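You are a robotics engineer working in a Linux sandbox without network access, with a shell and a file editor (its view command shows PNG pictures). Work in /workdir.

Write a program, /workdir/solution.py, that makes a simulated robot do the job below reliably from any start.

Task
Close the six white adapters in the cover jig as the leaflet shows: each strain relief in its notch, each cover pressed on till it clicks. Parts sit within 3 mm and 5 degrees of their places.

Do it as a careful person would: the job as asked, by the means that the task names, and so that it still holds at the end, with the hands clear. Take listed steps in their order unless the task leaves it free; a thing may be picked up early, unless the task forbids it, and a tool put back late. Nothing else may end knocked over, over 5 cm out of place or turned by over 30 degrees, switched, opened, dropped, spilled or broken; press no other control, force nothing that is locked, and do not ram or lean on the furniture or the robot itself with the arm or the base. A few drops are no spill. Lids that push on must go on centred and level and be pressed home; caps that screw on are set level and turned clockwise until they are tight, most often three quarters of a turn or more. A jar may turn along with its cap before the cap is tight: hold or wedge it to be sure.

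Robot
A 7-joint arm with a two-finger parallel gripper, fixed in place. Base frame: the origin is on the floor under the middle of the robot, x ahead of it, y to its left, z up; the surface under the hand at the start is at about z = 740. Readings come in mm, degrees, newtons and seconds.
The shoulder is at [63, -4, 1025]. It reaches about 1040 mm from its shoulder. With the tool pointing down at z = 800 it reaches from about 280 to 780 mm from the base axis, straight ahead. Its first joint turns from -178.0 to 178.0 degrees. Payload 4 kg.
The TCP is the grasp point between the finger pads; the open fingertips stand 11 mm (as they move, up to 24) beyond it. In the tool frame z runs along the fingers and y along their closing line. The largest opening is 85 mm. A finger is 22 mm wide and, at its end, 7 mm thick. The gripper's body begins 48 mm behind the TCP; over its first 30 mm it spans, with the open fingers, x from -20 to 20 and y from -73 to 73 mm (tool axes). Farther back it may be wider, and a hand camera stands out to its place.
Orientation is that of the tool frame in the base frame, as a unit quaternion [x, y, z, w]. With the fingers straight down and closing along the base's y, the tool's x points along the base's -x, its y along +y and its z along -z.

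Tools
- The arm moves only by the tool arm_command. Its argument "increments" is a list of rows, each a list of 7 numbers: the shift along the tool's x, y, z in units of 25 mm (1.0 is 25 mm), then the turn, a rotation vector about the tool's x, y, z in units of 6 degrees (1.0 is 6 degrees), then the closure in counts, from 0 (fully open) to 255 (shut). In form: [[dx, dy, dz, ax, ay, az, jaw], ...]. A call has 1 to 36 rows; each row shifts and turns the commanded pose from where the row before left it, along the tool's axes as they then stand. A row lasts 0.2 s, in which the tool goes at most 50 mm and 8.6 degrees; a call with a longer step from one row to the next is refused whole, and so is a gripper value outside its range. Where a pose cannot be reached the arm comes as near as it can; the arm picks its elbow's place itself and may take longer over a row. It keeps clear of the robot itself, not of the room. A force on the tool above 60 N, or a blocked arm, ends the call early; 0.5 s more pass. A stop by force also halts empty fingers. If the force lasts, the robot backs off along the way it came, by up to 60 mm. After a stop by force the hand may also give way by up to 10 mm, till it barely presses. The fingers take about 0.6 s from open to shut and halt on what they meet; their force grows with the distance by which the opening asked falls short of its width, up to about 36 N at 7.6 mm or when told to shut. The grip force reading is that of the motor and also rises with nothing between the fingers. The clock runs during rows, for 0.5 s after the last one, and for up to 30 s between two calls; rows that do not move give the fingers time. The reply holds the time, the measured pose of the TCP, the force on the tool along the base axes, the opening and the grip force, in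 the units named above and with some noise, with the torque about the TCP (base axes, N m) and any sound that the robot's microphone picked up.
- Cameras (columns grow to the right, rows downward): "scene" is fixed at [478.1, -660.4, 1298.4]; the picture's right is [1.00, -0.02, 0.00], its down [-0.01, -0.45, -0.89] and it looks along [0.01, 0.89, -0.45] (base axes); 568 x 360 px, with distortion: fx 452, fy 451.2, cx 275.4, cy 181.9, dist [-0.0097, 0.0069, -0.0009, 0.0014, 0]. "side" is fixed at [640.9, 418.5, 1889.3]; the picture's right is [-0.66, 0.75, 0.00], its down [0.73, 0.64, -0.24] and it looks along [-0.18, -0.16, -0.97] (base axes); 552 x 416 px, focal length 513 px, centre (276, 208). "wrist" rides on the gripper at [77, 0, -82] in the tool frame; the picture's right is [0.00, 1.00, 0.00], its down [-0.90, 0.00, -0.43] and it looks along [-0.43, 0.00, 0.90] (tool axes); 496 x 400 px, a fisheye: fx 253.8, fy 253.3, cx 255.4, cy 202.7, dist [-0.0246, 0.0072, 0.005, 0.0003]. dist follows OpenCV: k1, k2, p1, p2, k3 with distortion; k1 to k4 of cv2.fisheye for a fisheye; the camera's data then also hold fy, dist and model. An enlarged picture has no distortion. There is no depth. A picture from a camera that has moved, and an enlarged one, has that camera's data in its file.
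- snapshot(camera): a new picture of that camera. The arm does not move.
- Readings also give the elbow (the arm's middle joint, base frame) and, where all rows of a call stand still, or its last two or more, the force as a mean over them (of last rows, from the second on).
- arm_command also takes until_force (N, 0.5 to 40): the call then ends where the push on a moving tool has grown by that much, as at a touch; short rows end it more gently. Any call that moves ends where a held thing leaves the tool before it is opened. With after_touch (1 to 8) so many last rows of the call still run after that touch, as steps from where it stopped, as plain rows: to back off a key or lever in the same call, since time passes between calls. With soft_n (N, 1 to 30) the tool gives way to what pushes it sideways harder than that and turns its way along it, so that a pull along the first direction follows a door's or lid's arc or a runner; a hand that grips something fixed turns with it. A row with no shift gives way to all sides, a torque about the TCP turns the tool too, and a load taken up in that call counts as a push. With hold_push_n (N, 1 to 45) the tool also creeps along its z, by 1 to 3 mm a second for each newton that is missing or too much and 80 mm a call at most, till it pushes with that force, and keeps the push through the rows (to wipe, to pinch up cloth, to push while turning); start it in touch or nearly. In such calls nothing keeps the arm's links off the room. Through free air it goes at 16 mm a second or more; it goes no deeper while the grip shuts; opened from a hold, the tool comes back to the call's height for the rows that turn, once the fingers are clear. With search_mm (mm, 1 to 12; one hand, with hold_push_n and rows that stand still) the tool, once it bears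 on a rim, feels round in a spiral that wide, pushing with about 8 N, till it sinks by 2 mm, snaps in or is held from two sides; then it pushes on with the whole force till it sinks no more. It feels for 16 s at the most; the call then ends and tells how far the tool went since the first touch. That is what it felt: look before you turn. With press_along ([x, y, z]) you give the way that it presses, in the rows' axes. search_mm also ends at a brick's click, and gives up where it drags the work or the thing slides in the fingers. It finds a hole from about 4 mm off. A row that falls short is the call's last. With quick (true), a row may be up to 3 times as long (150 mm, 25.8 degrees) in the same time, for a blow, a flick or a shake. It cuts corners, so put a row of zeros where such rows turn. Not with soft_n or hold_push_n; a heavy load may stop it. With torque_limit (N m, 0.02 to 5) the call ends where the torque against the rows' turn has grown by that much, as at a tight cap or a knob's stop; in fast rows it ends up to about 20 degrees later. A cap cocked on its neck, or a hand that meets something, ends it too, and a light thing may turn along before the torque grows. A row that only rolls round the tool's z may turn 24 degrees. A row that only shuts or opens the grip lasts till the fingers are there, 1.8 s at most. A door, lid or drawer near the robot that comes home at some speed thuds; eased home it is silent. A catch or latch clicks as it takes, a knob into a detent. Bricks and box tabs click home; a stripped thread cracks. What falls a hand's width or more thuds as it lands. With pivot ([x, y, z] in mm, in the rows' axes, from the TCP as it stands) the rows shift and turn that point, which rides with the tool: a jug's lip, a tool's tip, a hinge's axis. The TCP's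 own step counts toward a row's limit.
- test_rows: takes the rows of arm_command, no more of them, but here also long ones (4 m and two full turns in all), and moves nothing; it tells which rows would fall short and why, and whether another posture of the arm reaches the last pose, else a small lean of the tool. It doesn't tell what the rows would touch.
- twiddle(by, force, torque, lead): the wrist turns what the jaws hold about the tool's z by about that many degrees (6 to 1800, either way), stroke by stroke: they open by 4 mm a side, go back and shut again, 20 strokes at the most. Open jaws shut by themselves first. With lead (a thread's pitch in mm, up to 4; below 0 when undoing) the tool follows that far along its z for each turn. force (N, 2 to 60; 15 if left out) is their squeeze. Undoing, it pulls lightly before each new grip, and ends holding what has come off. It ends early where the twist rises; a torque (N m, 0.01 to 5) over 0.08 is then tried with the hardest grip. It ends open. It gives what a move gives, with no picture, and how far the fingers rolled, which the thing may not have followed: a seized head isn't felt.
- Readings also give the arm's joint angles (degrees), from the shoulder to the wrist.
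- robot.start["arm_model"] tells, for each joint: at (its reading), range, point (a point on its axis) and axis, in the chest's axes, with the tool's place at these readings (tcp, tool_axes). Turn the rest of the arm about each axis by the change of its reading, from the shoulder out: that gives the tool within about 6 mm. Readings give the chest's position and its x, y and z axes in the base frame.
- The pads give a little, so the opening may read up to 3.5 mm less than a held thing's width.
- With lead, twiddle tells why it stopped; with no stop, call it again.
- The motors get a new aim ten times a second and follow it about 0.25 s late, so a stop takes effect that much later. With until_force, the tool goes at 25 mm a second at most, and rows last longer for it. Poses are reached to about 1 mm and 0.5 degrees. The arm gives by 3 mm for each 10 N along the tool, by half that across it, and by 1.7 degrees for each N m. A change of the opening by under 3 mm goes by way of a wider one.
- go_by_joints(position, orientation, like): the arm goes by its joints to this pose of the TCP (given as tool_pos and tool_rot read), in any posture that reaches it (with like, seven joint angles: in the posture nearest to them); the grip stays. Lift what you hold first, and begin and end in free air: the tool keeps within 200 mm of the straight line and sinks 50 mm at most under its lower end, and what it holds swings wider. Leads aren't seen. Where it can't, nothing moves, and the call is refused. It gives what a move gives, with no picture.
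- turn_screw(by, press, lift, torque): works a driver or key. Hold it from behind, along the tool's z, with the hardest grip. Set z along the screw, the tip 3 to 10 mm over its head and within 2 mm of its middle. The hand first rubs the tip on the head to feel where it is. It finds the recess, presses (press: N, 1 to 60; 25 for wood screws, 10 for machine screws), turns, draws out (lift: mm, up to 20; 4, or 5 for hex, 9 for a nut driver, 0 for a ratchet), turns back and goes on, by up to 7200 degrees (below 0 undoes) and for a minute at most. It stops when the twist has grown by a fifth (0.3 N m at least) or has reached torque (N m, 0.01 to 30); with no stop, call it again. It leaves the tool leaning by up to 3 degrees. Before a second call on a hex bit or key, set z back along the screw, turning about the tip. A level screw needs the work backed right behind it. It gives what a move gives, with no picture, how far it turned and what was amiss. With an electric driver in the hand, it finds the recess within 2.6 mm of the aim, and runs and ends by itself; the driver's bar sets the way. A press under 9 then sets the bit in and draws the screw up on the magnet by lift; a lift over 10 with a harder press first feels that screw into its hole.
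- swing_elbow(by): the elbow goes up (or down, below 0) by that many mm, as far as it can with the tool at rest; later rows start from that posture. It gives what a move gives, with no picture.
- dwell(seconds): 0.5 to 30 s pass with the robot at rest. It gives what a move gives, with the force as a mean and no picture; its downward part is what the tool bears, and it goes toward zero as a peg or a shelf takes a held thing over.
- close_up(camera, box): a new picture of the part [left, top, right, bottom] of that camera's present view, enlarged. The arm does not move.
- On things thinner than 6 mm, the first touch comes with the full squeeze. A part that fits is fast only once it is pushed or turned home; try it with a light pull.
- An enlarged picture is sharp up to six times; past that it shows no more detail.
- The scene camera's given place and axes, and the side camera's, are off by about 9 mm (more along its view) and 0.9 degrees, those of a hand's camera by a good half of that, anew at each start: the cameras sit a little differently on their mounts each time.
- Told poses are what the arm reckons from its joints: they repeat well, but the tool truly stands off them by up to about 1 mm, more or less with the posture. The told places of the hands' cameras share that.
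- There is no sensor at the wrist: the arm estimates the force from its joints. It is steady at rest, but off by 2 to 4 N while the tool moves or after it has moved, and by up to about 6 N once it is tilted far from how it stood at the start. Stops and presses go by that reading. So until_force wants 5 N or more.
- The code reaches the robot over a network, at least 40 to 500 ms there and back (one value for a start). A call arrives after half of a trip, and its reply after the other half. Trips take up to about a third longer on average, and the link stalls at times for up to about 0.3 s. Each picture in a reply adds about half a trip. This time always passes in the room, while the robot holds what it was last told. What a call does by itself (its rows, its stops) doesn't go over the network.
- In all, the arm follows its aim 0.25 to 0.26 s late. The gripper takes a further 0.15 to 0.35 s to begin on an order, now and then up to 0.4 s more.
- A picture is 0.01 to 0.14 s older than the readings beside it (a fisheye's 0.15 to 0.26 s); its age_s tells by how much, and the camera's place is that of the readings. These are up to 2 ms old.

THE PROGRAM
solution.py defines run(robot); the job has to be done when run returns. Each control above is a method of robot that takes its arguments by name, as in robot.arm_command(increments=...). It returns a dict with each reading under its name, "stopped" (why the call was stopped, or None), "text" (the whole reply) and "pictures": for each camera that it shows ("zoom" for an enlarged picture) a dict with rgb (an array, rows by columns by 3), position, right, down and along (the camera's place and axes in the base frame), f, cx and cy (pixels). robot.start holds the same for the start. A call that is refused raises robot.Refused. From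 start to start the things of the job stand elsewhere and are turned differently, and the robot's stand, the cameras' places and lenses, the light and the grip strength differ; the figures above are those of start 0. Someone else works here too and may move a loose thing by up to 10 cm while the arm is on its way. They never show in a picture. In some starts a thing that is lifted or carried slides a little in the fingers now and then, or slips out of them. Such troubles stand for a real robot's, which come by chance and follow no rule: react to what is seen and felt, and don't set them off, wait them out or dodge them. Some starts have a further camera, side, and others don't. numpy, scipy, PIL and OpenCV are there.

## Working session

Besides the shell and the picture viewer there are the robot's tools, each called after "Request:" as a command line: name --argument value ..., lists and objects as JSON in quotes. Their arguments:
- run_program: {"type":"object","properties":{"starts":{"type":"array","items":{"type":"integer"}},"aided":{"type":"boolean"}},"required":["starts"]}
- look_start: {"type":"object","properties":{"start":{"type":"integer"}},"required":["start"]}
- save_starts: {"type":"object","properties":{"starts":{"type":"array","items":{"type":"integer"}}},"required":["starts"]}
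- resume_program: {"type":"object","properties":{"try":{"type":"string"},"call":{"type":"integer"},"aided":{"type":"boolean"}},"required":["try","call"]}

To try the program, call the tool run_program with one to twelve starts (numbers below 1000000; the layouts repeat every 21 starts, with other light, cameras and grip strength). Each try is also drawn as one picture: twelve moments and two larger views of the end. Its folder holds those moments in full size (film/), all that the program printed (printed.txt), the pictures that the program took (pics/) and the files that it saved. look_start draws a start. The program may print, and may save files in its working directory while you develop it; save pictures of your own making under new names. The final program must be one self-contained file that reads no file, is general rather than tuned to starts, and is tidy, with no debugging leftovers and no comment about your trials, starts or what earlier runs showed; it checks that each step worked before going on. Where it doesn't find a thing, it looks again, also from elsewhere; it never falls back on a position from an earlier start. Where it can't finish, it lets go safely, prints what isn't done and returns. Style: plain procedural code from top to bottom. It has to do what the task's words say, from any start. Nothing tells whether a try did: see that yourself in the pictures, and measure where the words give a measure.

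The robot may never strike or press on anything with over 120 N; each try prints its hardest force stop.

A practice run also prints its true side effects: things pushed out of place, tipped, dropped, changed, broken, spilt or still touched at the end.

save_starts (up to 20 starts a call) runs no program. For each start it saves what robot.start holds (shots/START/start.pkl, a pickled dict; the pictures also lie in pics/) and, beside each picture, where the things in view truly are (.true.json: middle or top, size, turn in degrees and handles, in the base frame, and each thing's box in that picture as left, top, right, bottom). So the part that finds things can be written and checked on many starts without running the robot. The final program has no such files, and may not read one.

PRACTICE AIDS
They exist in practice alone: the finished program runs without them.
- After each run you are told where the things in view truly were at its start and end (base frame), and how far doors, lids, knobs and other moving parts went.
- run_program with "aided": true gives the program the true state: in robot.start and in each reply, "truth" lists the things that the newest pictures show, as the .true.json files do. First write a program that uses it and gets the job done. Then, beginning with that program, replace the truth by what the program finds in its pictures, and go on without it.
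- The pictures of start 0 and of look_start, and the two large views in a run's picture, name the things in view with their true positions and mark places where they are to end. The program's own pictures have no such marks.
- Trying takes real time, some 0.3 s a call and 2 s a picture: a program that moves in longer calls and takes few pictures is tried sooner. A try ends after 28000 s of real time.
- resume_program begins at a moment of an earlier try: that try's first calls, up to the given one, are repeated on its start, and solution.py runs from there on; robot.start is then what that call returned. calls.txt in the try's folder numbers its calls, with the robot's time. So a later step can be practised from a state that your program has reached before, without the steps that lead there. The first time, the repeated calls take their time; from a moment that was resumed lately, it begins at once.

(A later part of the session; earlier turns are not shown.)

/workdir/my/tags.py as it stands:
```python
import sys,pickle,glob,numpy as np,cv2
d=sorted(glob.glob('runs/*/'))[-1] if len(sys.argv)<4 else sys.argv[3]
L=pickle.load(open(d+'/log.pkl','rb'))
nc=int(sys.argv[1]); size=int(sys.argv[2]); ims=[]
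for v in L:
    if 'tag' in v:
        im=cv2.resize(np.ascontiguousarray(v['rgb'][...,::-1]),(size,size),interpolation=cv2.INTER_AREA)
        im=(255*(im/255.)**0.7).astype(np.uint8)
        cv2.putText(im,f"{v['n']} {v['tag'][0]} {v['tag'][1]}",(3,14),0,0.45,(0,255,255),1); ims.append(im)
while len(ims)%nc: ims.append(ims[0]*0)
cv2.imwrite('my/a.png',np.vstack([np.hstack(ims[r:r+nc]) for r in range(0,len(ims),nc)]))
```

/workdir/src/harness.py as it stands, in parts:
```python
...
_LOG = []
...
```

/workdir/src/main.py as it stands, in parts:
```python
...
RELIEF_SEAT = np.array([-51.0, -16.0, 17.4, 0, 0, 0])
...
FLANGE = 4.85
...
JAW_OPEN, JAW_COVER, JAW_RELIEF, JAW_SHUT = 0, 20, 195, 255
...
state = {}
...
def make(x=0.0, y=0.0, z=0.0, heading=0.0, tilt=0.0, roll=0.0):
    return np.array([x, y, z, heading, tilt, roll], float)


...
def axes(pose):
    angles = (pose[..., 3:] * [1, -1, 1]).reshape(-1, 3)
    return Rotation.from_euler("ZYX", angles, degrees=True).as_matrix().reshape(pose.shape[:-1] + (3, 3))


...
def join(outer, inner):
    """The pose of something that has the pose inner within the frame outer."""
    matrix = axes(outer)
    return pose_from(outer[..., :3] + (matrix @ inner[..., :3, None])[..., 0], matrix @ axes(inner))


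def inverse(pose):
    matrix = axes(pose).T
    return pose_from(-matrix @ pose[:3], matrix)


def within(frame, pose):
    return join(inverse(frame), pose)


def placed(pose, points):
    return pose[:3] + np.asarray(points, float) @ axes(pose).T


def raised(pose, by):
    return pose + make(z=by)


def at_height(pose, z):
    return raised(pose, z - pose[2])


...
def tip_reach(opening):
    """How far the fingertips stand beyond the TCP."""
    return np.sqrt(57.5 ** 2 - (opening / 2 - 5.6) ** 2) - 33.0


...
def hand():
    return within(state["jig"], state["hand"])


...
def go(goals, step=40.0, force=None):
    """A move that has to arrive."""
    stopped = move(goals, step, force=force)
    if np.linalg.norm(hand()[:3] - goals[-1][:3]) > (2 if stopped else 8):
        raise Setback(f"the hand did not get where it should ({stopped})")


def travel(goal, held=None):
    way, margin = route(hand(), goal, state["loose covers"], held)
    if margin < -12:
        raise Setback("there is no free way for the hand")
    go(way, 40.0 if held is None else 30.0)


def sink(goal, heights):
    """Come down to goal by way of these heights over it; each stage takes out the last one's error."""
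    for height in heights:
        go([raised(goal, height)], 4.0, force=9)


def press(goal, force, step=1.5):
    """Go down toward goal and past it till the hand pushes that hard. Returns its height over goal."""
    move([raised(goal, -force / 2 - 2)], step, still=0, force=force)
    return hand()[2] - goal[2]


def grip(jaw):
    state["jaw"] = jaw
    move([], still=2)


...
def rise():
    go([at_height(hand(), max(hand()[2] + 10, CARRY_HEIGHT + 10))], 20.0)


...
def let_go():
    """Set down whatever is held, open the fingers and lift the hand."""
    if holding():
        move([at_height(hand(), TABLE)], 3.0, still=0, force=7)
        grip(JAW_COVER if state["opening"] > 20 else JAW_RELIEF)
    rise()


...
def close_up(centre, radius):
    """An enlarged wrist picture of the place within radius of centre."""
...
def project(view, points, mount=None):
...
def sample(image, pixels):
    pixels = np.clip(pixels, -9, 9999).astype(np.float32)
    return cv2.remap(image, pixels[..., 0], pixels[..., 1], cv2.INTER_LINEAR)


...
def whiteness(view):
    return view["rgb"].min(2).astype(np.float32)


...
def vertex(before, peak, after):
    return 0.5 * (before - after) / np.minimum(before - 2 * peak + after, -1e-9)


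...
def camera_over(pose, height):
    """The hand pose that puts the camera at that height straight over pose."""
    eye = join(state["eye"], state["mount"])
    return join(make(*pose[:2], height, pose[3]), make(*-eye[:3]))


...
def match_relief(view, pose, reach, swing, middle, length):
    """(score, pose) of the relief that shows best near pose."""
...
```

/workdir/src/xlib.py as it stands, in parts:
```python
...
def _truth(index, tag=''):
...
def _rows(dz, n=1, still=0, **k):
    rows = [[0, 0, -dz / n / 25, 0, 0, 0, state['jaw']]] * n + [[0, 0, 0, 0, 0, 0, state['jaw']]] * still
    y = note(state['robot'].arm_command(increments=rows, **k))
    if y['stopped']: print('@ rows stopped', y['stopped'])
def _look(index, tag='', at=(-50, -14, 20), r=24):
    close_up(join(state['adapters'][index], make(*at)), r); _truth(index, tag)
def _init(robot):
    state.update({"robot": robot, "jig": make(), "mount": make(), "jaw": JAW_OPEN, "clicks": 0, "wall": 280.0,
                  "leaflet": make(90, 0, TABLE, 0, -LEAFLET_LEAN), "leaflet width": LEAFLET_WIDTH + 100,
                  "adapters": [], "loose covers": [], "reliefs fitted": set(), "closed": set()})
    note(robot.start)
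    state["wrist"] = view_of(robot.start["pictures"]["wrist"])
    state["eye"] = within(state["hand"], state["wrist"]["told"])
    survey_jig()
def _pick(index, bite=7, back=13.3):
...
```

View /workdir/my/a.png

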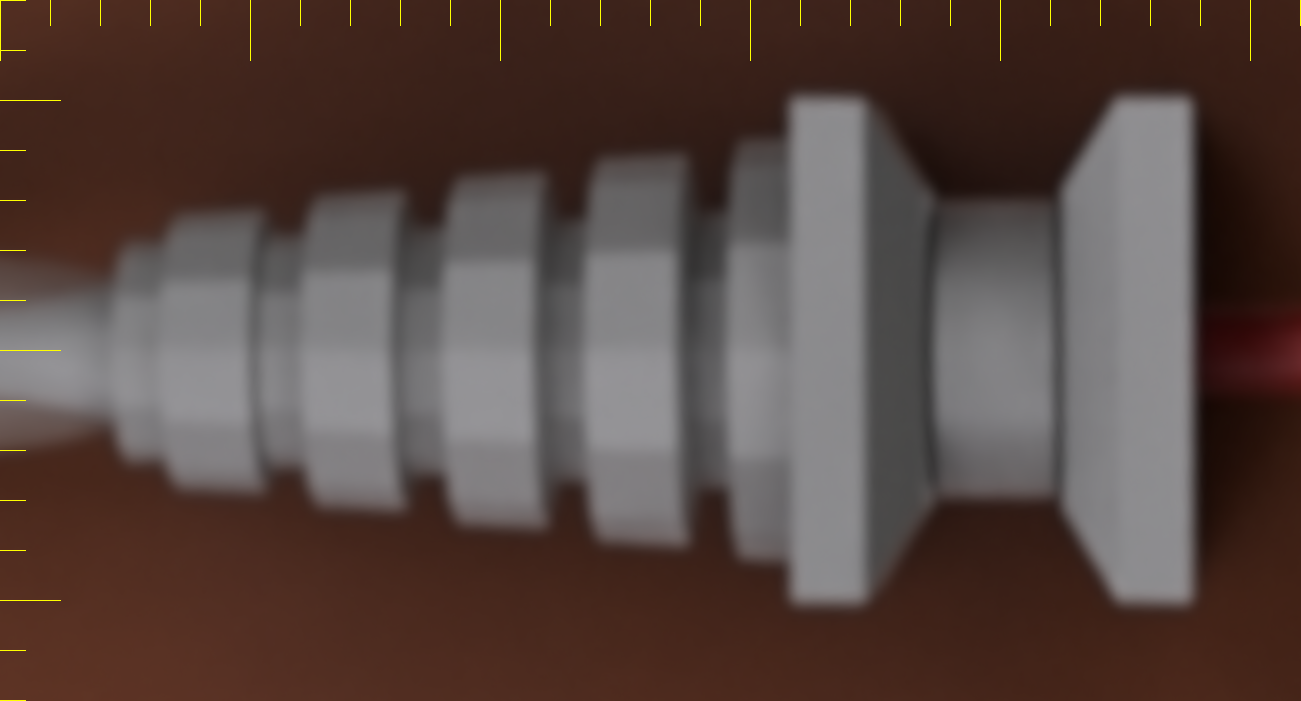

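```bash
cd /workdir; cat >> src/xlib.py <<'E'

RIBS = [(x + dx, 2.8 + (x + dx + 15.6) * 0.1286) for x in (-15.6, -12.85, -10.0, -7.2) for dx in (-0.4, 0.4)]
def fit_outline(views, relief):
    """Fit a relief's side, height and angles to the edges of its ribs and outer flange; None if they aren't there."""
    turns = np.radians(np.arange(24) * 15)
    rings = [np.c_[np.full(24, x), r * np.cos(turns), r * np.sin(turns)] for x, r in RIBS]
    rings += [np.array([(x, y, z) for y in (-4.9, 4.9) for z in (-4.9, 4.9)] * 6) for x in (-3.5, -3.25, -3.0)]
    rings, relief = np.array(rings), relief.copy()
    for span in (2.0, 1.0, 0.6):
        edges = []
        for view in views:
            along = np.diff(project(view, placed(relief, [(-10, 0, 0), (-9, 0, 0)])), axis=0)[0]
            pixels, image = project(view, placed(relief, rings)), np.log(whiteness(view) + 15)
            for outward in (along[::-1] * [1, -1], along[::-1] * [-1, 1]):
                rim = pixels[np.arange(len(rings)), (pixels @ outward).argmax(1)]
                offsets = np.linspace(-span, span, 41)
                slope = -np.gradient(sample(image, rim[:, None] + offsets[:, None] * outward), axis=1)
                slope = cv2.GaussianBlur(slope, (0, 1), 2.5)
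                each, best = np.arange(len(rings)), slope[:, 1:-1].argmax(1) + 1
                shift = offsets[best] + span / 20 * np.clip(vertex(*(slope[each, best + k] for k in (-1, 0, 1))), -1, 1)
                edges.append((view, outward / (outward @ outward), rim @ outward / (outward @ outward) + shift))

        def misfit(values):
            points = placed(np.r_[relief[0], values[:5]], rings)
            return np.concatenate([(project(view, points) @ way).max(1) + values[5] - seen for view, way, seen in edges])

        fit = least_squares(misfit, np.r_[relief[1:], 0], loss="cauchy", f_scale=span / 8)
        relief[1:] = fit.x[:5]
    return relief, np.mean(np.abs(fit.fun) < 0.12), fit.x[5], np.median(np.abs(fit.fun))

def _measure(index, tag=''):
    seat = join(state['adapters'][index], RELIEF_SEAT); views = []
    for aside in (50, -50):
        travel(camera_over(join(seat, make(-2.5, aside)), 150))
        views.append(close_up(join(seat, make(-8)), 18)); _LOG[-1]['pair'] = index
    hits = [match_relief(v, seat, 3.5, 16, -10, 15) for v in views]
    start = np.mean([h[1] for h in hits], 0)
    r, good, grow, med = fit_outline(views, start)
    e = within(seat, r)
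    ang = np.degrees(Rotation.from_matrix(axes(e)).magnitude())
    _truth(index, tag + f" FIT {np.round(e,1)} ang {ang:.1f} q {good:.2f} {grow:.2f} {med:.2f} s {hits[0][0]:.2f} {hits[1][0]:.2f} ::")
    _LOG[-1]['tag'] = (index, tag)
    return r
def _down(goal):
    sink(goal, (8,))
    press(goal, 7, 0.7)
    _rows(-3 - max(0, hand()[2] - goal[2]), 3, 2); _rows(3, 2, 1)
def _regrip(index, relief):
    seat = join(state['adapters'][index], RELIEF_SEAT)
    grasp = join(seat, make(-13.6, 0, FLANGE - 7 + tip_reach(2 * FLANGE)))
    state['jaw'] = JAW_RELIEF
    travel(raised(grasp, 30)); sink(grasp, (16, 9, 0)); grip(JAW_SHUT)
    return grasp
E
cat > src/x2.py <<'E'
def _run(robot):
    _init(robot)
    for index in range(6):
        try:
            adapter, held = _pick(index)
            seat = join(adapter, RELIEF_SEAT)
            at = lambda *p: join(join(seat, make(*p)), inverse(held))
            over = (3, 3, 7, 7, 11, 11)[index]
            path = [(0, 0, 24), (3, 14, 24), (3, 14, 14), (over, 0, 12), (0, 0, 11)]
            go([at_height(hand(), at(*path[0])[2])] + [at(*p) for p in path], 6.0); _look(index, 'over', (-48, -14, 24))
            _down(at(0, 0, 0))
            grip(JAW_RELIEF); _look(index, 'released')
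            rise()
            r = _measure(index, 'first')
            grasp = _regrip(index, r)
            yaw = -np.sign(within(seat, r)[3]) * 3
            go([join(join(seat, make(heading=yaw)), within(seat, grasp))], 2.0); _rows(0, 1, 3)
            grip(JAW_RELIEF); rise()
            r = _measure(index, f'regrip {yaw}')
        except Setback as e:
            print('@ Setback', e); let_go()
E
cat src/main.py src/harness.py src/xlib.py src/x2.py > solution.py
```

```text
(no output)
```

Request:
run_program --starts '[1,3]' --aided true

```text
start 1: the program ran to its end; ended at 411 s after 232 calls; force stops 0; side effects: none; picture: runs/022_start1/film.png
truly, at the start (base frame, mm): open white adapter middle [260.0, 535.0, 764.0], turned -45.0 degrees; open white adapter middle [320.0, 474.0, 764.0], turned -45.0 degrees; open white adapter middle [381.0, 414.0, 764.0], turned -45.0 degrees; open white adapter middle [442.0, 353.0, 764.0], turned -45.0 degrees; open white adapter middle [503.0, 292.0, 764.0], turned -45.0 degrees; open white adapter middle [564.0, 231.0, 764.0], turned -45.0 degrees; white strain relief middle [212.0, 472.0, 753.0], turned -57.0 degrees; white strain relief middle [276.0, 407.0, 753.0], turned -35.0 degrees; white strain relief middle [334.0, 350.0, 753.0], turned -53.0 degrees; white strain relief middle [399.0, 285.0, 753.0], turned -31.0 degrees; white strain relief middle [455.0, 228.0, 753.0], turned -55.0 degrees; white strain relief middle [520.0, 164.0, 753.0], turned -36.0 degrees; white adapter cover middle [52.0, 554.0, 749.0], turned 23.0 degrees; white adapter cover middle [151.0, 629.0, 749.0], turned 41.0 degrees; white adapter cover middle [266.0, 717.0, 749.0], turned -177.0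 degrees; white adapter cover middle [608.0, 117.0, 749.0], turned -55.0 degrees
truly, at the end (base frame, mm): open white adapter middle [259.0, 536.0, 764.0], turned -45.0 degrees; open white adapter middle [320.0, 475.0, 764.0], turned -45.0 degrees; open white adapter middle [381.0, 413.0, 764.0], turned -45.0 degrees; open white adapter middle [442.0, 352.0, 764.0], turned -45.0 degrees; open white adapter middle [503.0, 292.0, 764.0], turned -46.0 degrees; open white adapter middle [564.0, 231.0, 764.0], turned -45.0 degrees; white strain relief middle [232.0, 486.0, 771.0], turned -52.0 degrees; white strain relief middle [291.0, 423.0, 767.0], turned -42.0 degrees; white strain relief middle [352.0, 361.0, 767.0], turned -48.0 degrees; white strain relief middle [413.0, 300.0, 766.0], turned -41.0 degrees; white strain relief middle [474.0, 241.0, 769.0], turned -52.0 degrees; white strain relief middle [535.0, 178.0, 766.0], turned -40.0 degrees; white adapter cover middle [52.0, 554.0, 749.0], turned 23.0 degrees; white adapter cover middle [151.0, 629.0, 749.0], turned 41.0 degrees; white adapter cover middle [266.0, 717.0, 749.0], turned -177.0 degrees; white adapter cover middle [608.0, 117.0, 749.0], turned -55.0 degrees

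start 3: the program crashed; ended at 35 s after 22 calls; force stops 0; side effects: none; picture: runs/022_start3/film.png
truly, at the start (base frame, mm): open white adapter middle [295.0, 500.0, 764.0], turned -45.0 degrees; open white adapter middle [356.0, 439.0, 764.0], turned -45.0 degrees; open white adapter middle [416.0, 378.0, 764.0], turned -45.0 degrees; open white adapter middle [477.0, 317.0, 764.0], turned -45.0 degrees; open white adapter middle [538.0, 257.0, 764.0], turned -45.0 degrees; open white adapter middle [599.0, 196.0, 764.0], turned -45.0 degrees; white strain relief middle [247.0, 437.0, 753.0], turned -57.0 degrees; white strain relief middle [312.0, 372.0, 753.0], turned -35.0 degrees; white strain relief middle [369.0, 314.0, 753.0], turned -53.0 degrees; white strain relief middle [434.0, 249.0, 753.0], turned -31.0 degrees; white strain relief middle [491.0, 193.0, 753.0], turned -55.0 degrees; white strain relief middle [555.0, 129.0, 753.0], turned -36.0 degrees; white adapter cover middle [60.0, 494.0, 749.0], turned 22.0 degrees; white adapter cover middle [167.0, 572.0, 749.0], turned 77.0 degrees; white adapter cover middle [273.0, 704.0, 749.0], turned 104.0 degrees; white adapter cover middle [894.0, 197.0, 749.0], turned -87.0 degrees
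truly, at the end (base frame, mm): open white adapter middle [295.0, 500.0, 764.0], turned -45.0 degrees; open white adapter middle [356.0, 439.0, 764.0], turned -45.0 degrees; open white adapter middle [416.0, 378.0, 764.0], turned -45.0 degrees; open white adapter middle [477.0, 317.0, 764.0], turned -45.0 degrees; open white adapter middle [538.0, 257.0, 764.0], turned -45.0 degrees; open white adapter middle [599.0, 196.0, 764.0], turned -45.0 degrees; white strain relief middle [247.0, 437.0, 753.0], turned -57.0 degrees; white strain relief middle [312.0, 372.0, 753.0], turned -35.0 degrees; white strain relief middle [369.0, 314.0, 753.0], turned -53.0 degrees; white strain relief middle [434.0, 249.0, 753.0], turned -31.0 degrees; white strain relief middle [491.0, 193.0, 753.0], turned -55.0 degrees; white strain relief middle [555.0, 129.0, 753.0], turned -36.0 degrees; white adapter cover middle [60.0, 494.0, 749.0], turned 22.0 degrees; white adapter cover middle [167.0, 572.0, 749.0], turned 77.0 degrees; white adapter cover middle [273.0, 704.0, 749.0], turned 104.0 degrees; white adapter cover middle [894.0, 197.0, 749.0], turned -87.0 degrees
                                                                                                                                                                                                                                                                                                                                                                                                                                                                                                                                                                                                                                                                                                                                                                                                                                                                                                                                                                                                                                                                                                                                                                                                                                                                      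                                                                                                                                                                                                                                                                                                                                                                                                                                                                                                    
Traceback (most recent call last):
  File "solution.py", line 1072, in run
    try: _run(robot)
         ~~~~^^^^^^^
  File "solution.py", line 1169, in _run
    _init(robot)
    ~~~~~^^^^^^^
  File "solution.py", line 1103, in _init
    survey_jig()
    ~~~~~~~~~~^^
  File "solution.py", line 572, in survey_jig
    height = calibrate_camera()
  File "solution.py", line 1043, in g
    r = f(*a, **k)
  File "solution.py", line 551, in calibrate_camera
    raise Setback("the hand camera could not be calibrated")
<run_path>.Setback: the hand camera could not be calibrated
```

```bash
cd /workdir; for d in $(ls -d runs/*/ | tail -2); do echo $d;  grep '^@\|!!\|Setback\|Error\|^jig' $d/printed.txt | grep -v 'over view\|released' | cut -c1-200; done; python3 my/tags.py 8 200
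```

```text
runs/022_start1/
@ 0 picked [-20.94 3.74 -12.55 -11.5 -0 0] held [13.78 -0 -22.41 -0 0 0]
@ 0 first FIT [-4.8  0.3  4.5  8.1 22.4  5. ] ang 24.7 q 0.36 -0.28 0.21 s 0.91 0.00 :: view 19 [-55.1 -15.   23.3] yaw -5 tilt 6 z [765.0, 777.0]
@ 0 regrip -3.0 FIT [ -4.4  -0.8   0.3   0.6  -4.6 -30.2] ang 30.6 q 0.45 -0.31 0.17 s 0.92 0.00 :: view 21 [-55.1 -15.   23.3] yaw -7 tilt 6 z [765.0, 777.0]
@ 1 picked [-20.84 0.26 -12.55 10 -0 0] held [13.27 0 -21.58 0 0 -0]
@ 1 first FIT [ -1.5  -0.5   1.1   2.8  -8.5 -15.6] ang 18.1 q 0.52 -0.16 0.11 s 0.92 0.93 :: view 27 [-58.5 -16.   18.4] yaw 4 tilt 6 z [760.0, 772.0]
@ 1 regrip -3.0 FIT [ -0.8   0.2   1.8   2.6 -10.  -25.9] ang 28.1 q 0.43 -0.21 0.22 s 0.93 0.93 :: view 29 [-57.8 -15.3  19.4] yaw 3 tilt 8 z [760.0, 773.0]
@ 2 picked [-20.87 3.03 -12.55 -7.5 -0 0] held [13.54 0 -22.86 -0 0 0]
@ 2 first FIT [-1.4  0.2  1.  -2.9 -9.9  3.1] ang 10.8 q 0.50 -0.18 0.11 s 0.93 0.93 :: view 35 [-59.1 -15.4  19.2] yaw -4 tilt 9 z [760.0, 773.0]
@ 2 regrip 3.0 FIT [-1.  -0.8  1.6 -2.1 -7.2  6.1] ang 9.8 q 0.52 -0.13 0.11 s 0.93 0.93 :: view 37 [-58.4 -16.1  19.2] yaw -3 tilt 9 z [760.0, 773.0]
@ 3 picked [-20.92 -0.35 -12.55 14 -0 0] held [13.44 -0 -21.72 -0 0 -0]
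@ 3 first FIT [ -1.5  -1.5  -0.2   0.  -14.4  -1.9] ang 14.5 q 0.52 -0.17 0.10 s 0.92 0.93 :: view 43 [-58.4 -16.6  18. ] yaw 5 tilt 4 z [760.0, 772.0]
@ 3 regrip -3.0 FIT [ -0.9  -1.1   1.    2.8  -8.5 -10.2] ang 13.7 q 0.61 -0.14 0.05 s 0.93 0.93 :: view 45 [-58.4 -16.6  18. ] yaw 4 tilt 8 z [760.0, 773.0]
@ 4 picked [-21.02 3.5 -12.55 -9.5 -0 0] held [13.7 0 -22.13 0 0 -0]
@ 4 first FIT [ -0.8   0.2  -1.4   0.2 -20.2   2.3] ang 20.3 q 0.32 0.19 0.25 s 0.94 0.93 :: view 51 [-57.6 -16.   21.4] yaw -7 tilt 9 z [763.0, 776.0]
@ 4 regrip -3.0 FIT [ -0.2   0.4  -6.7  -0.5 -45.4   9.2] ang 46.3 q 0.50 0.15 0.12 s 0.93 0.93 :: view 53 [-56.9 -15.3  21.4] yaw -7 tilt 7 z [763.0, 775.0]
@ 5 picked [-21.22 0.13 -12.55 9 -0 0] held [12.82 -0 -22.71 0 0 0]
@ 5 first FIT [ -1.2  -1.3  -0.2   3.8 -10.2  29.2] ang 30.8 q 0.48 -0.37 0.13 s 0.92 0.93 :: view 59 [-58.3 -17.1  18.4] yaw 5 tilt 5 z [760.0, 772.0]
@ 5 regrip -3.0 FIT [ -1.3  -0.9   1.9   5.7  -4.1 -11.8] ang 13.9 q 0.43 -0.21 0.13 s 0.92 0.93 :: view 61 [-58.3 -17.1  18.4] yaw 5 tilt 6 z [760.0, 772.0]
jig [414.65 387.78 747.81 45 -0 0] leaflet [111 -14 -8 3 -20 0] wall 280.0 mount [6.72 -3.7 -11.09 0.3 0.04 -0.15] real 484 cpu 12 pics 62
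runs/022_start3/
jig [450.43 352.49 748 45.25 -0 0] leaflet [90 0 -8 0 -20 0] wall 280.0 mount [-24.9 12.39 7.04 2.58 -7.39 2.1] real 45 cpu 2 pics 14
    raise Setback("the hand camera could not be calibrated")
<run_path>.Setback: the hand camera could not be calibratedTraceback (most recent call last):
  File "/workdir/my/tags.py", line 11, in <module>
    cv2.imwrite('my/a.png',np.vstack([np.hstack(ims[r:r+nc]) for r in range(0,len(ims),nc)]))
                           ~~~~~~~~~^^^^^^^^^^^^^^^^^^^^^^^^^^^^^^^^^^^^^^^^^^^^^^^^^^^^^^^^
    return _nx.concatenate(arrs, 0, dtype=dtype, casting=casting)
           ~~~~~~~~~~~~~~~^^^^^^^^^^^^^^^^^^^^^^^^^^^^^^^^^^^^^^^
ValueError: need at least one array to concatenate
```

```bash
cd /workdir; ls; ls runs; wc -l src/*.py; sed -n 1,420p src/main.py
```

```text
dev
last.sh
my
pics
runs
shots
solution.py
src
start0
tile.py
002_start1
003_start1
004_start1
005_start1
006_start1
007_start1
008_start1
009_start1
010_start10
011_start10
012_start1
013_start1
014_start1
015_start1
016_start1
017_start1
018_start1
019_start1
020_start1
021_start1
022_start1
022_start3
   52 src/harness.py
 1025 src/main.py
   60 src/x1.py
   21 src/x2.py
   90 src/xlib.py
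 1248 total
"""Close the six adapters in the cover jig: first all strain reliefs, then all covers.

Lengths are in mm, angles in degrees. A pose is [x, y, z, heading, tilt, roll].
Poses are reckoned in the jig's frame: its origin is the middle of the plate's top,
x points toward the leaflet, y to the left and z up. Each part has its x toward the
end that faces the leaflet when it is fitted. The hand has its origin at the TCP,
x toward its camera and z toward the wrist; a tilt leans the fingertips forward.
"""
import itertools

import cv2
import numpy as np
from scipy.optimize import least_squares
from scipy.spatial.transform import Rotation

# The jig and what stands round it.
TABLE_IN_BASE = 740.0
TABLE = -8.0
PITCH = 86.0
LEAFLET_WIDTH, LEAFLET_HEIGHT, LEAFLET_LEAN = 420.0, 297.0, 20.0

# An adapter, from the middle of its foot. The bright capacitor tops serve as marks.
TRANSFORMER = np.array([-9.5, 2.7, 32.0])
MARKS = np.array([[-34.62, 10.55, 26.43], [-36.04, -1.7, 26.43], [23, 22, 22.32], [10, 22, 22.32]])
MARK_RADII = (4.25, 4.25, 2.3, 2.3)
RELIEF_SEAT = np.array([-51.0, -16.0, 17.4, 0, 0, 0])
COVER_SEAT = np.array([0.0, 0.0, 37.7, 0, 0, 0])

# A strain relief, from the middle of its groove: places along it and its half widths there.
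RELIEF_OUTLINE = ((-17.6, -16.7, -5.5, -5.4, -3.9, -3.85, -2.4, -1.2, 1.2, 2.4, 3.85),
                  (2.1, 2.5, 3.7, 4.2, 4.2, 4.85, 4.85, 2.8, 2.8, 4.85, 4.85))
FLANGE = 4.85
RELIEF_BITE = 2.7

# A cover, from the middle of its top. Boxes are (back, front, half width).
COVER_LENGTH, COVER_WIDTH, COVER_HEIGHT = 104.0, 58.0, 19.0
LABEL = (-11.0, 39.0, 18.0)
BARCODE = (-8.0, 0.0, 14.5)
CARRY_HEIGHT = 74.0

# The arm and the hand.
SHOULDER_IN_BASE = np.array([60.0, 0.0, 1025.0])
UPPER_ARM, FOREARM, HAND_LENGTH = 420.8, 314.4, 309.5
FLIP = np.array([0.0, 0, 0, 0, 0, 180])
JAW_OPEN, JAW_COVER, JAW_RELIEF, JAW_SHUT = 0, 20, 195, 255
COVER_OPENING = 79.0
TILTS = (0, 8, 16, 22, 28, 33, 38, 43, 48)

state = {}


class Setback(Exception):
    """A step did not go as it should."""


# ---------------------------------------------------------------- poses

def make(x=0.0, y=0.0, z=0.0, heading=0.0, tilt=0.0, roll=0.0):
    return np.array([x, y, z, heading, tilt, roll], float)


def wrap(angle):
    return (angle + 180.0) % 360.0 - 180.0


def axes(pose):
    angles = (pose[..., 3:] * [1, -1, 1]).reshape(-1, 3)
    return Rotation.from_euler("ZYX", angles, degrees=True).as_matrix().reshape(pose.shape[:-1] + (3, 3))


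def pose_from(position, matrix):
    angles = Rotation.from_matrix(matrix.reshape(-1, 3, 3)).as_euler("ZYX", degrees=True)
    return np.concatenate([position, angles.reshape(np.shape(position)) * [1, -1, 1]], -1)


def join(outer, inner):
    """The pose of something that has the pose inner within the frame outer."""
    matrix = axes(outer)
    return pose_from(outer[..., :3] + (matrix @ inner[..., :3, None])[..., 0], matrix @ axes(inner))


def inverse(pose):
    matrix = axes(pose).T
    return pose_from(-matrix @ pose[:3], matrix)


def within(frame, pose):
    return join(inverse(frame), pose)


def placed(pose, points):
    return pose[:3] + np.asarray(points, float) @ axes(pose).T


def raised(pose, by):
    return pose + make(z=by)


def at_height(pose, z):
    return raised(pose, z - pose[2])


def apart(a, b):
    return np.hypot(a[0] - b[0], a[1] - b[1])


def lean(pose):
    return np.degrees(np.arccos(np.clip(axes(pose)[2, 2], -1, 1)))


def shoulder():
    return placed(inverse(state["jig"]), SHOULDER_IN_BASE)


def azimuth(pose):
    x, y, _ = shoulder()
    return np.degrees(np.arctan2(pose[1] - y, pose[0] - x))


def between(start, goal, step=40.0, swing=7.5):
    """Poses after start up to goal, turning the way that keeps the wrist off its stop."""
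    start, goal = start.copy(), goal.copy()
    for pose in (start, goal):
        pose[3] = azimuth(pose) + wrap(pose[3] - azimuth(pose))
    change = goal - start
    count = max(1, np.linalg.norm(change[:3]) / step, np.linalg.norm(change[3:]) / swing)
    return start + np.linspace(0, 1, int(np.ceil(count)) + 1)[1:, None] * change


# ---------------------------------------------------------------- room for the arm

def tip_reach(opening):
    """How far the fingertips stand beyond the TCP."""
    return np.sqrt(57.5 ** 2 - (opening / 2 - 5.6) ** 2) - 33.0


def hand_balls(opening, held=None):
    """The hand, and a cover held at that pose, as balls (x, y, z, radius)."""
    tip, half = -tip_reach(opening), opening / 2
    balls = [(0, 0, 65, 25), (80, 0, 88, 28), (0, 0, HAND_LENGTH, 55)]
    balls += [(0, 0, z, 42) for z in range(115, 270, 35)]
    for side in (-1, 1):
        balls += [(x, side * (half + 3.5), tip + z, 4) for x in (-8, 0, 8) for z in (4, 12)]
        balls += [(0, side * (half + 5), tip + 30, 13), (0, side * (half + 14), tip + 55, 17),
                  (0, side * 50, 63, 23), (-44, side * 8, 72, 16), (55, side * 20, 143, 32)]
    if held is not None:
        corners = [(x, y, -9.5) for x in (-44, 0, 44) for y in (-21, 21)]
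        balls += [(*point, 10) for point in placed(held, corners)]
    return np.array(balls, float)


def obstacles(covers=()):
    """What stands on the table, as boxes (pose of the middle, half sizes)."""
    boxes = [(make(-11, 0, -4), (86, 263, 4)), (make(state["wall"] + 100, 0, 0), (100, 2000, 2000))]
    for adapter in state["adapters"]:
        boxes += [(raised(adapter, 19), (52, 29, 19)), (raised(adapter, 5), (60, 39, 5))]
    behind = make(100, 0, LEAFLET_HEIGHT / 2 - 50)
    boxes.append((join(state["leaflet"], behind), (100, state["leaflet width"] / 2, LEAFLET_HEIGHT / 2 + 50)))
    for cover in covers:
        boxes.append((join(cover, make(z=-COVER_HEIGHT / 2)), (COVER_LENGTH / 2, COVER_WIDTH / 2, COVER_HEIGHT / 2)))
    return boxes


def distance_to(boxes, points):
    nearest = np.full(points.shape[:-1], np.inf)
    for pose, half in boxes:
        beyond = np.abs((points - pose[:3]) @ axes(pose)) - half
        distance = np.linalg.norm(np.maximum(beyond, 0), axis=-1) + np.minimum(beyond.max(-1), 0)
        nearest = np.minimum(nearest, distance)
    return nearest


def angle_about(axis, start, end):
    return np.degrees(np.arctan2((np.cross(start, end) * axis).sum(-1), (start * end).sum(-1)))


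def slack(poses, balls, boxes):
    """For each hand pose the least margin of reach, wrist joints and clearance; below 0 it won't do."""
    matrix = axes(poses)
    wrist = poses[:, :3] + HAND_LENGTH * matrix[:, :, 2]
    out = wrist - shoulder()
    span = np.linalg.norm(out, axis=1)
    out /= span[:, None]
    hinge = np.cross([0, 0, 1], out)
    hinge /= np.linalg.norm(hinge, axis=1)[:, None]
    bend = np.arccos(np.clip((FOREARM ** 2 + span ** 2 - UPPER_ARM ** 2) / (2 * FOREARM * span), -1, 1))
    forearm = np.cos(bend)[:, None] * out + np.sin(bend)[:, None] * np.cross(hinge, out)
    fingers = -matrix[:, :, 2]
    wrist_hinge = np.cross(forearm, fingers)
    wrist_bend = np.degrees(np.arccos(np.clip((forearm * fingers).sum(1), -1, 1)))
    margins = [UPPER_ARM + FOREARM - 10 - span, span - 270, wrist_bend - 12, 112 - wrist_bend,
               150 - np.abs(angle_about(forearm, hinge, wrist_hinge)),
               160 - np.abs(angle_about(fingers, wrist_hinge, matrix[:, :, 1]))]
    centres = poses[:, None, :3] + balls[:, :3] @ matrix.transpose(0, 2, 1)
    arm = wrist[:, None] - np.array([60, 120, 180])[:, None] * forearm[:, None]
    margins += [(distance_to(boxes, centres) - balls[:, 3] - 4).min(1), (distance_to(boxes, arm) - 55).min(1),
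                (centres[..., 2] - balls[:, 3] - TABLE - 1).min(1)]
    return np.min(margins, 0)


def route(start, goal, covers=(), held=None):
    """Waypoints that go up, across and down to goal, and the least margin on the way across."""
    height = max(start[2], goal[2], CARRY_HEIGHT)
    first, last = at_height(start, height), at_height(goal, height)
    ways = [[first, last]]
    for back, tilt in itertools.product((0, -70), (90, 30, 15, 0) if held is None else (90,)):
        drawn_in = [make(min(p[0], back), *p[1:4], min(p[4], tilt), p[5]) for p in (first, last)]
        ways += [[first, drawn_in[0], last], [first, drawn_in[1], last], [first, *drawn_in, last]]
    balls, boxes = hand_balls(85.0, held), obstacles(covers)
    best = None
    for way in ways:
        poses = np.vstack([between(a, b, 20.0) for a, b in zip(way, way[1:])])
        margin = slack(poses, balls, boxes).min()
        if best is None or margin > best[1] + 1:
            best = way + [goal], margin
        if margin >= 0:
            break
    return best


# ---------------------------------------------------------------- moving

def note(reply):
    """Keep the newest readings and count the clicks that were heard."""
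    if "tool_pos" in reply:
        tool = pose_from(reply["tool_pos"], Rotation.from_quat(reply["tool_rot"]).as_matrix())
        state["hand"] = join(tool, FLIP)
        state["opening"] = reply["grip_width"]
    heard = " ".join(line for line in reply["text"].splitlines() if line.startswith("heard"))
    state["clicks"] += "snap" in heard or "click" in heard
    return reply


def hand():
    return within(state["jig"], state["hand"])


def move(goals, step=40.0, still=1, force=None):
    """Go through the goals in straight lines. Returns why the arm stopped early, or None."""
    rows, here = [], hand()
    for goal in goals:
        if np.abs(within(here, goal)).max() < 0.2:
            continue
        for pose in between(here, goal, step):
            change = within(join(here, FLIP), join(pose, FLIP))
            spin = Rotation.from_matrix(axes(change)).as_rotvec(degrees=True)
            rows.append([*(change[:3] / 25), *(spin / 6)])
            here = pose
        rows.append([0] * 6)
    rows = [[*map(float, row), state["jaw"]] for row in rows + [[0] * 6] * still]
    guard = {} if force is None else {"until_force": force}
    for first in range(0, len(rows), 36):
        reply = note(state["robot"].arm_command(increments=rows[first:first + 36], **guard))
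        if reply["stopped"]:
            return reply["stopped"]
    return None


def go(goals, step=40.0, force=None):
    """A move that has to arrive."""
    stopped = move(goals, step, force=force)
    if np.linalg.norm(hand()[:3] - goals[-1][:3]) > (2 if stopped else 8):
        raise Setback(f"the hand did not get where it should ({stopped})")


def travel(goal, held=None):
    way, margin = route(hand(), goal, state["loose covers"], held)
    if margin < -12:
        raise Setback("there is no free way for the hand")
    go(way, 40.0 if held is None else 30.0)


def sink(goal, heights):
    """Come down to goal by way of these heights over it; each stage takes out the last one's error."""
    for height in heights:
        go([raised(goal, height)], 4.0, force=9)


def press(goal, force, step=1.5):
    """Go down toward goal and past it till the hand pushes that hard. Returns its height over goal."""
    move([raised(goal, -force / 2 - 2)], step, still=0, force=force)
    return hand()[2] - goal[2]


def grip(jaw):
    state["jaw"] = jaw
    move([], still=2)


def holding():
    return state["jaw"] == JAW_SHUT and state["opening"] > 3


def rise():
    go([at_height(hand(), max(hand()[2] + 10, CARRY_HEIGHT + 10))], 20.0)


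def take_posture(pose):
    """Go by the joints to pose, elbow up and wrist untwisted."""
    robot = state["robot"]
    tool = join(join(state["jig"], pose), FLIP)
    aim = {"position": tool[:3].tolist(), "orientation": Rotation.from_matrix(axes(tool)).as_quat().tolist()}
    try:
        note(robot.go_by_joints(like=[float(wrap(azimuth(pose) + state["jig"][3])), 10, 0, 95, 0, 75, 0], **aim))
    except robot.Refused:
        go([pose])


def let_go():
    """Set down whatever is held, open the fingers and lift the hand."""
    if holding():
        move([at_height(hand(), TABLE)], 3.0, still=0, force=7)
        grip(JAW_COVER if state["opening"] > 20 else JAW_RELIEF)
    rise()


# ---------------------------------------------------------------- seeing

def view_of(picture):
    matrix = np.column_stack([picture["right"], picture["down"], picture["along"]])
    return dict(picture, told=pose_from(picture["position"], matrix))


def snapshot():
    return view_of(note(state["robot"].snapshot(camera="wrist"))["pictures"]["wrist"])


def close_up(centre, radius):
    """An enlarged wrist picture of the place within radius of centre."""
    wide = dict(state["wrist"], told=join(state["hand"], state["eye"]))
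    rim = project(wide, centre[:3] + radius * np.array([[1, 0, 0], [-1, 0, 0], [0, 1, 0], [0, -1, 0]]))
    half = int(np.clip(np.ptp(rim, axis=0).max() / 2, 41, 150))
    size = np.array(wide["rgb"].shape[1::-1])
    u, v = np.clip((rim.min(0) + rim.max(0)) / 2, half, size - half).astype(int).tolist()
    reply = state["robot"].close_up(camera="wrist", box=[u - half, v - half, u + half, v + half])
    return view_of(note(reply)["pictures"]["zoom"])


def project(view, points, mount=None):
    camera = join(within(state["jig"], view["told"]), state["mount"] if mount is None else mount)
    x, y, z = np.moveaxis((points - camera[:3]) @ axes(camera), -1, 0)
    if view.get("model") == "fisheye":
        radius = np.maximum(np.hypot(x, y), 1e-9)
        angle = np.minimum(np.arctan2(radius, z), 1.6)
        scale = angle * np.polyval([*view["dist"][::-1], 1], angle ** 2) / radius
    else:
        scale = 1 / np.maximum(z, 1e-3)
    return np.stack([view["cx"] + view["f"] * x * scale, view["cy"] + view.get("fy", view["f"]) * y * scale], -1)


def sample(image, pixels):
    pixels = np.clip(pixels, -9, 9999).astype(np.float32)
    return cv2.remap(image, pixels[..., 0], pixels[..., 1], cv2.INTER_LINEAR)


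def grid(half_x, half_y, cell):
    """Points of a plane, x growing along the columns and y along the rows."""
    x, y = (np.arange(-int(half / cell), int(half / cell) + 1) * cell for half in (half_x, half_y))
    return np.stack(np.broadcast_arrays(x[None], y[:, None], 0.0), -1)


def whiteness(view):
    return view["rgb"].min(2).astype(np.float32)


def greyness(view):
    """Bright where there is no colour, in light and in shade alike."""
    rgb = cv2.GaussianBlur(view["rgb"].astype(np.float32), (0, 0), 0.8) + 6
    return np.clip(255 - 800 * np.abs(np.log(rgb[..., 1] / rgb[..., 0])), 0, 255)


def likeness(patch, template):
    """Correlation of template with patch; a faint checker keeps blank parts from scoring."""
    checker = (np.indices(patch.shape).sum(0) % 2 * 12).astype(np.float32)
    return cv2.matchTemplate(patch + checker, template.astype(np.float32), cv2.TM_CCOEFF_NORMED)


def vertex(before, peak, after):
    return 0.5 * (before - after) / np.minimum(before - 2 * peak + after, -1e-9)


def search(view, image, template, cell, pose, reach, headings=(0,), least=0.4):
    """Where template shows in the plane of pose, within reach of it: (score, pose), best first."""
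    half = np.array(template.shape[::-1]) // 2
    size = reach + cell * (np.hypot(*half) + 1)
    patch = sample(image, project(view, placed(pose, grid(size, size, cell))))
    middle = patch.shape[0] // 2
    hits = []
    for heading in headings:
        spin = cv2.getRotationMatrix2D((middle, middle), float(heading), 1)
        score = likeness(cv2.warpAffine(patch, spin, patch.shape), template)
        peaks = (score == cv2.dilate(score, np.ones((9, 9)))) & (score > least)
        for v, u in np.argwhere(peaks[1:-1, 1:-1]) + 1:
            shift = ([u + vertex(*score[v, u - 1:u + 2]), v + vertex(*score[v - 1:v + 2, u])] + half - middle) * cell
            if np.hypot(*shift) <= reach:
                hits.append((float(score[v, u]), heading, shift))
    found = []
    for score, heading, shift in sorted(hits, key=lambda hit: -hit[0])[:400]:
        hit = join(join(pose, make(heading=heading)), make(*shift))
        if all(apart(hit, other) > cell * half.min() * 1.5 for _, other in found):
            found.append((score, hit))
    return found


def camera_over(pose, height):
    """The hand pose that puts the camera at that height straight over pose."""
    eye = join(state["eye"], state["mount"])
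    return join(make(*pose[:2], height, pose[3]), make(*-eye[:3]))


# ---------------------------------------------------------------- the jig

def colours(view, points):
    return np.moveaxis(sample(view["rgb"], project(view, points)).astype(np.float32), -1, 0)


def longest_row(centres):
    best = []
    for pair in itertools.permutations(centres, 2):
        row = list(pair)
```

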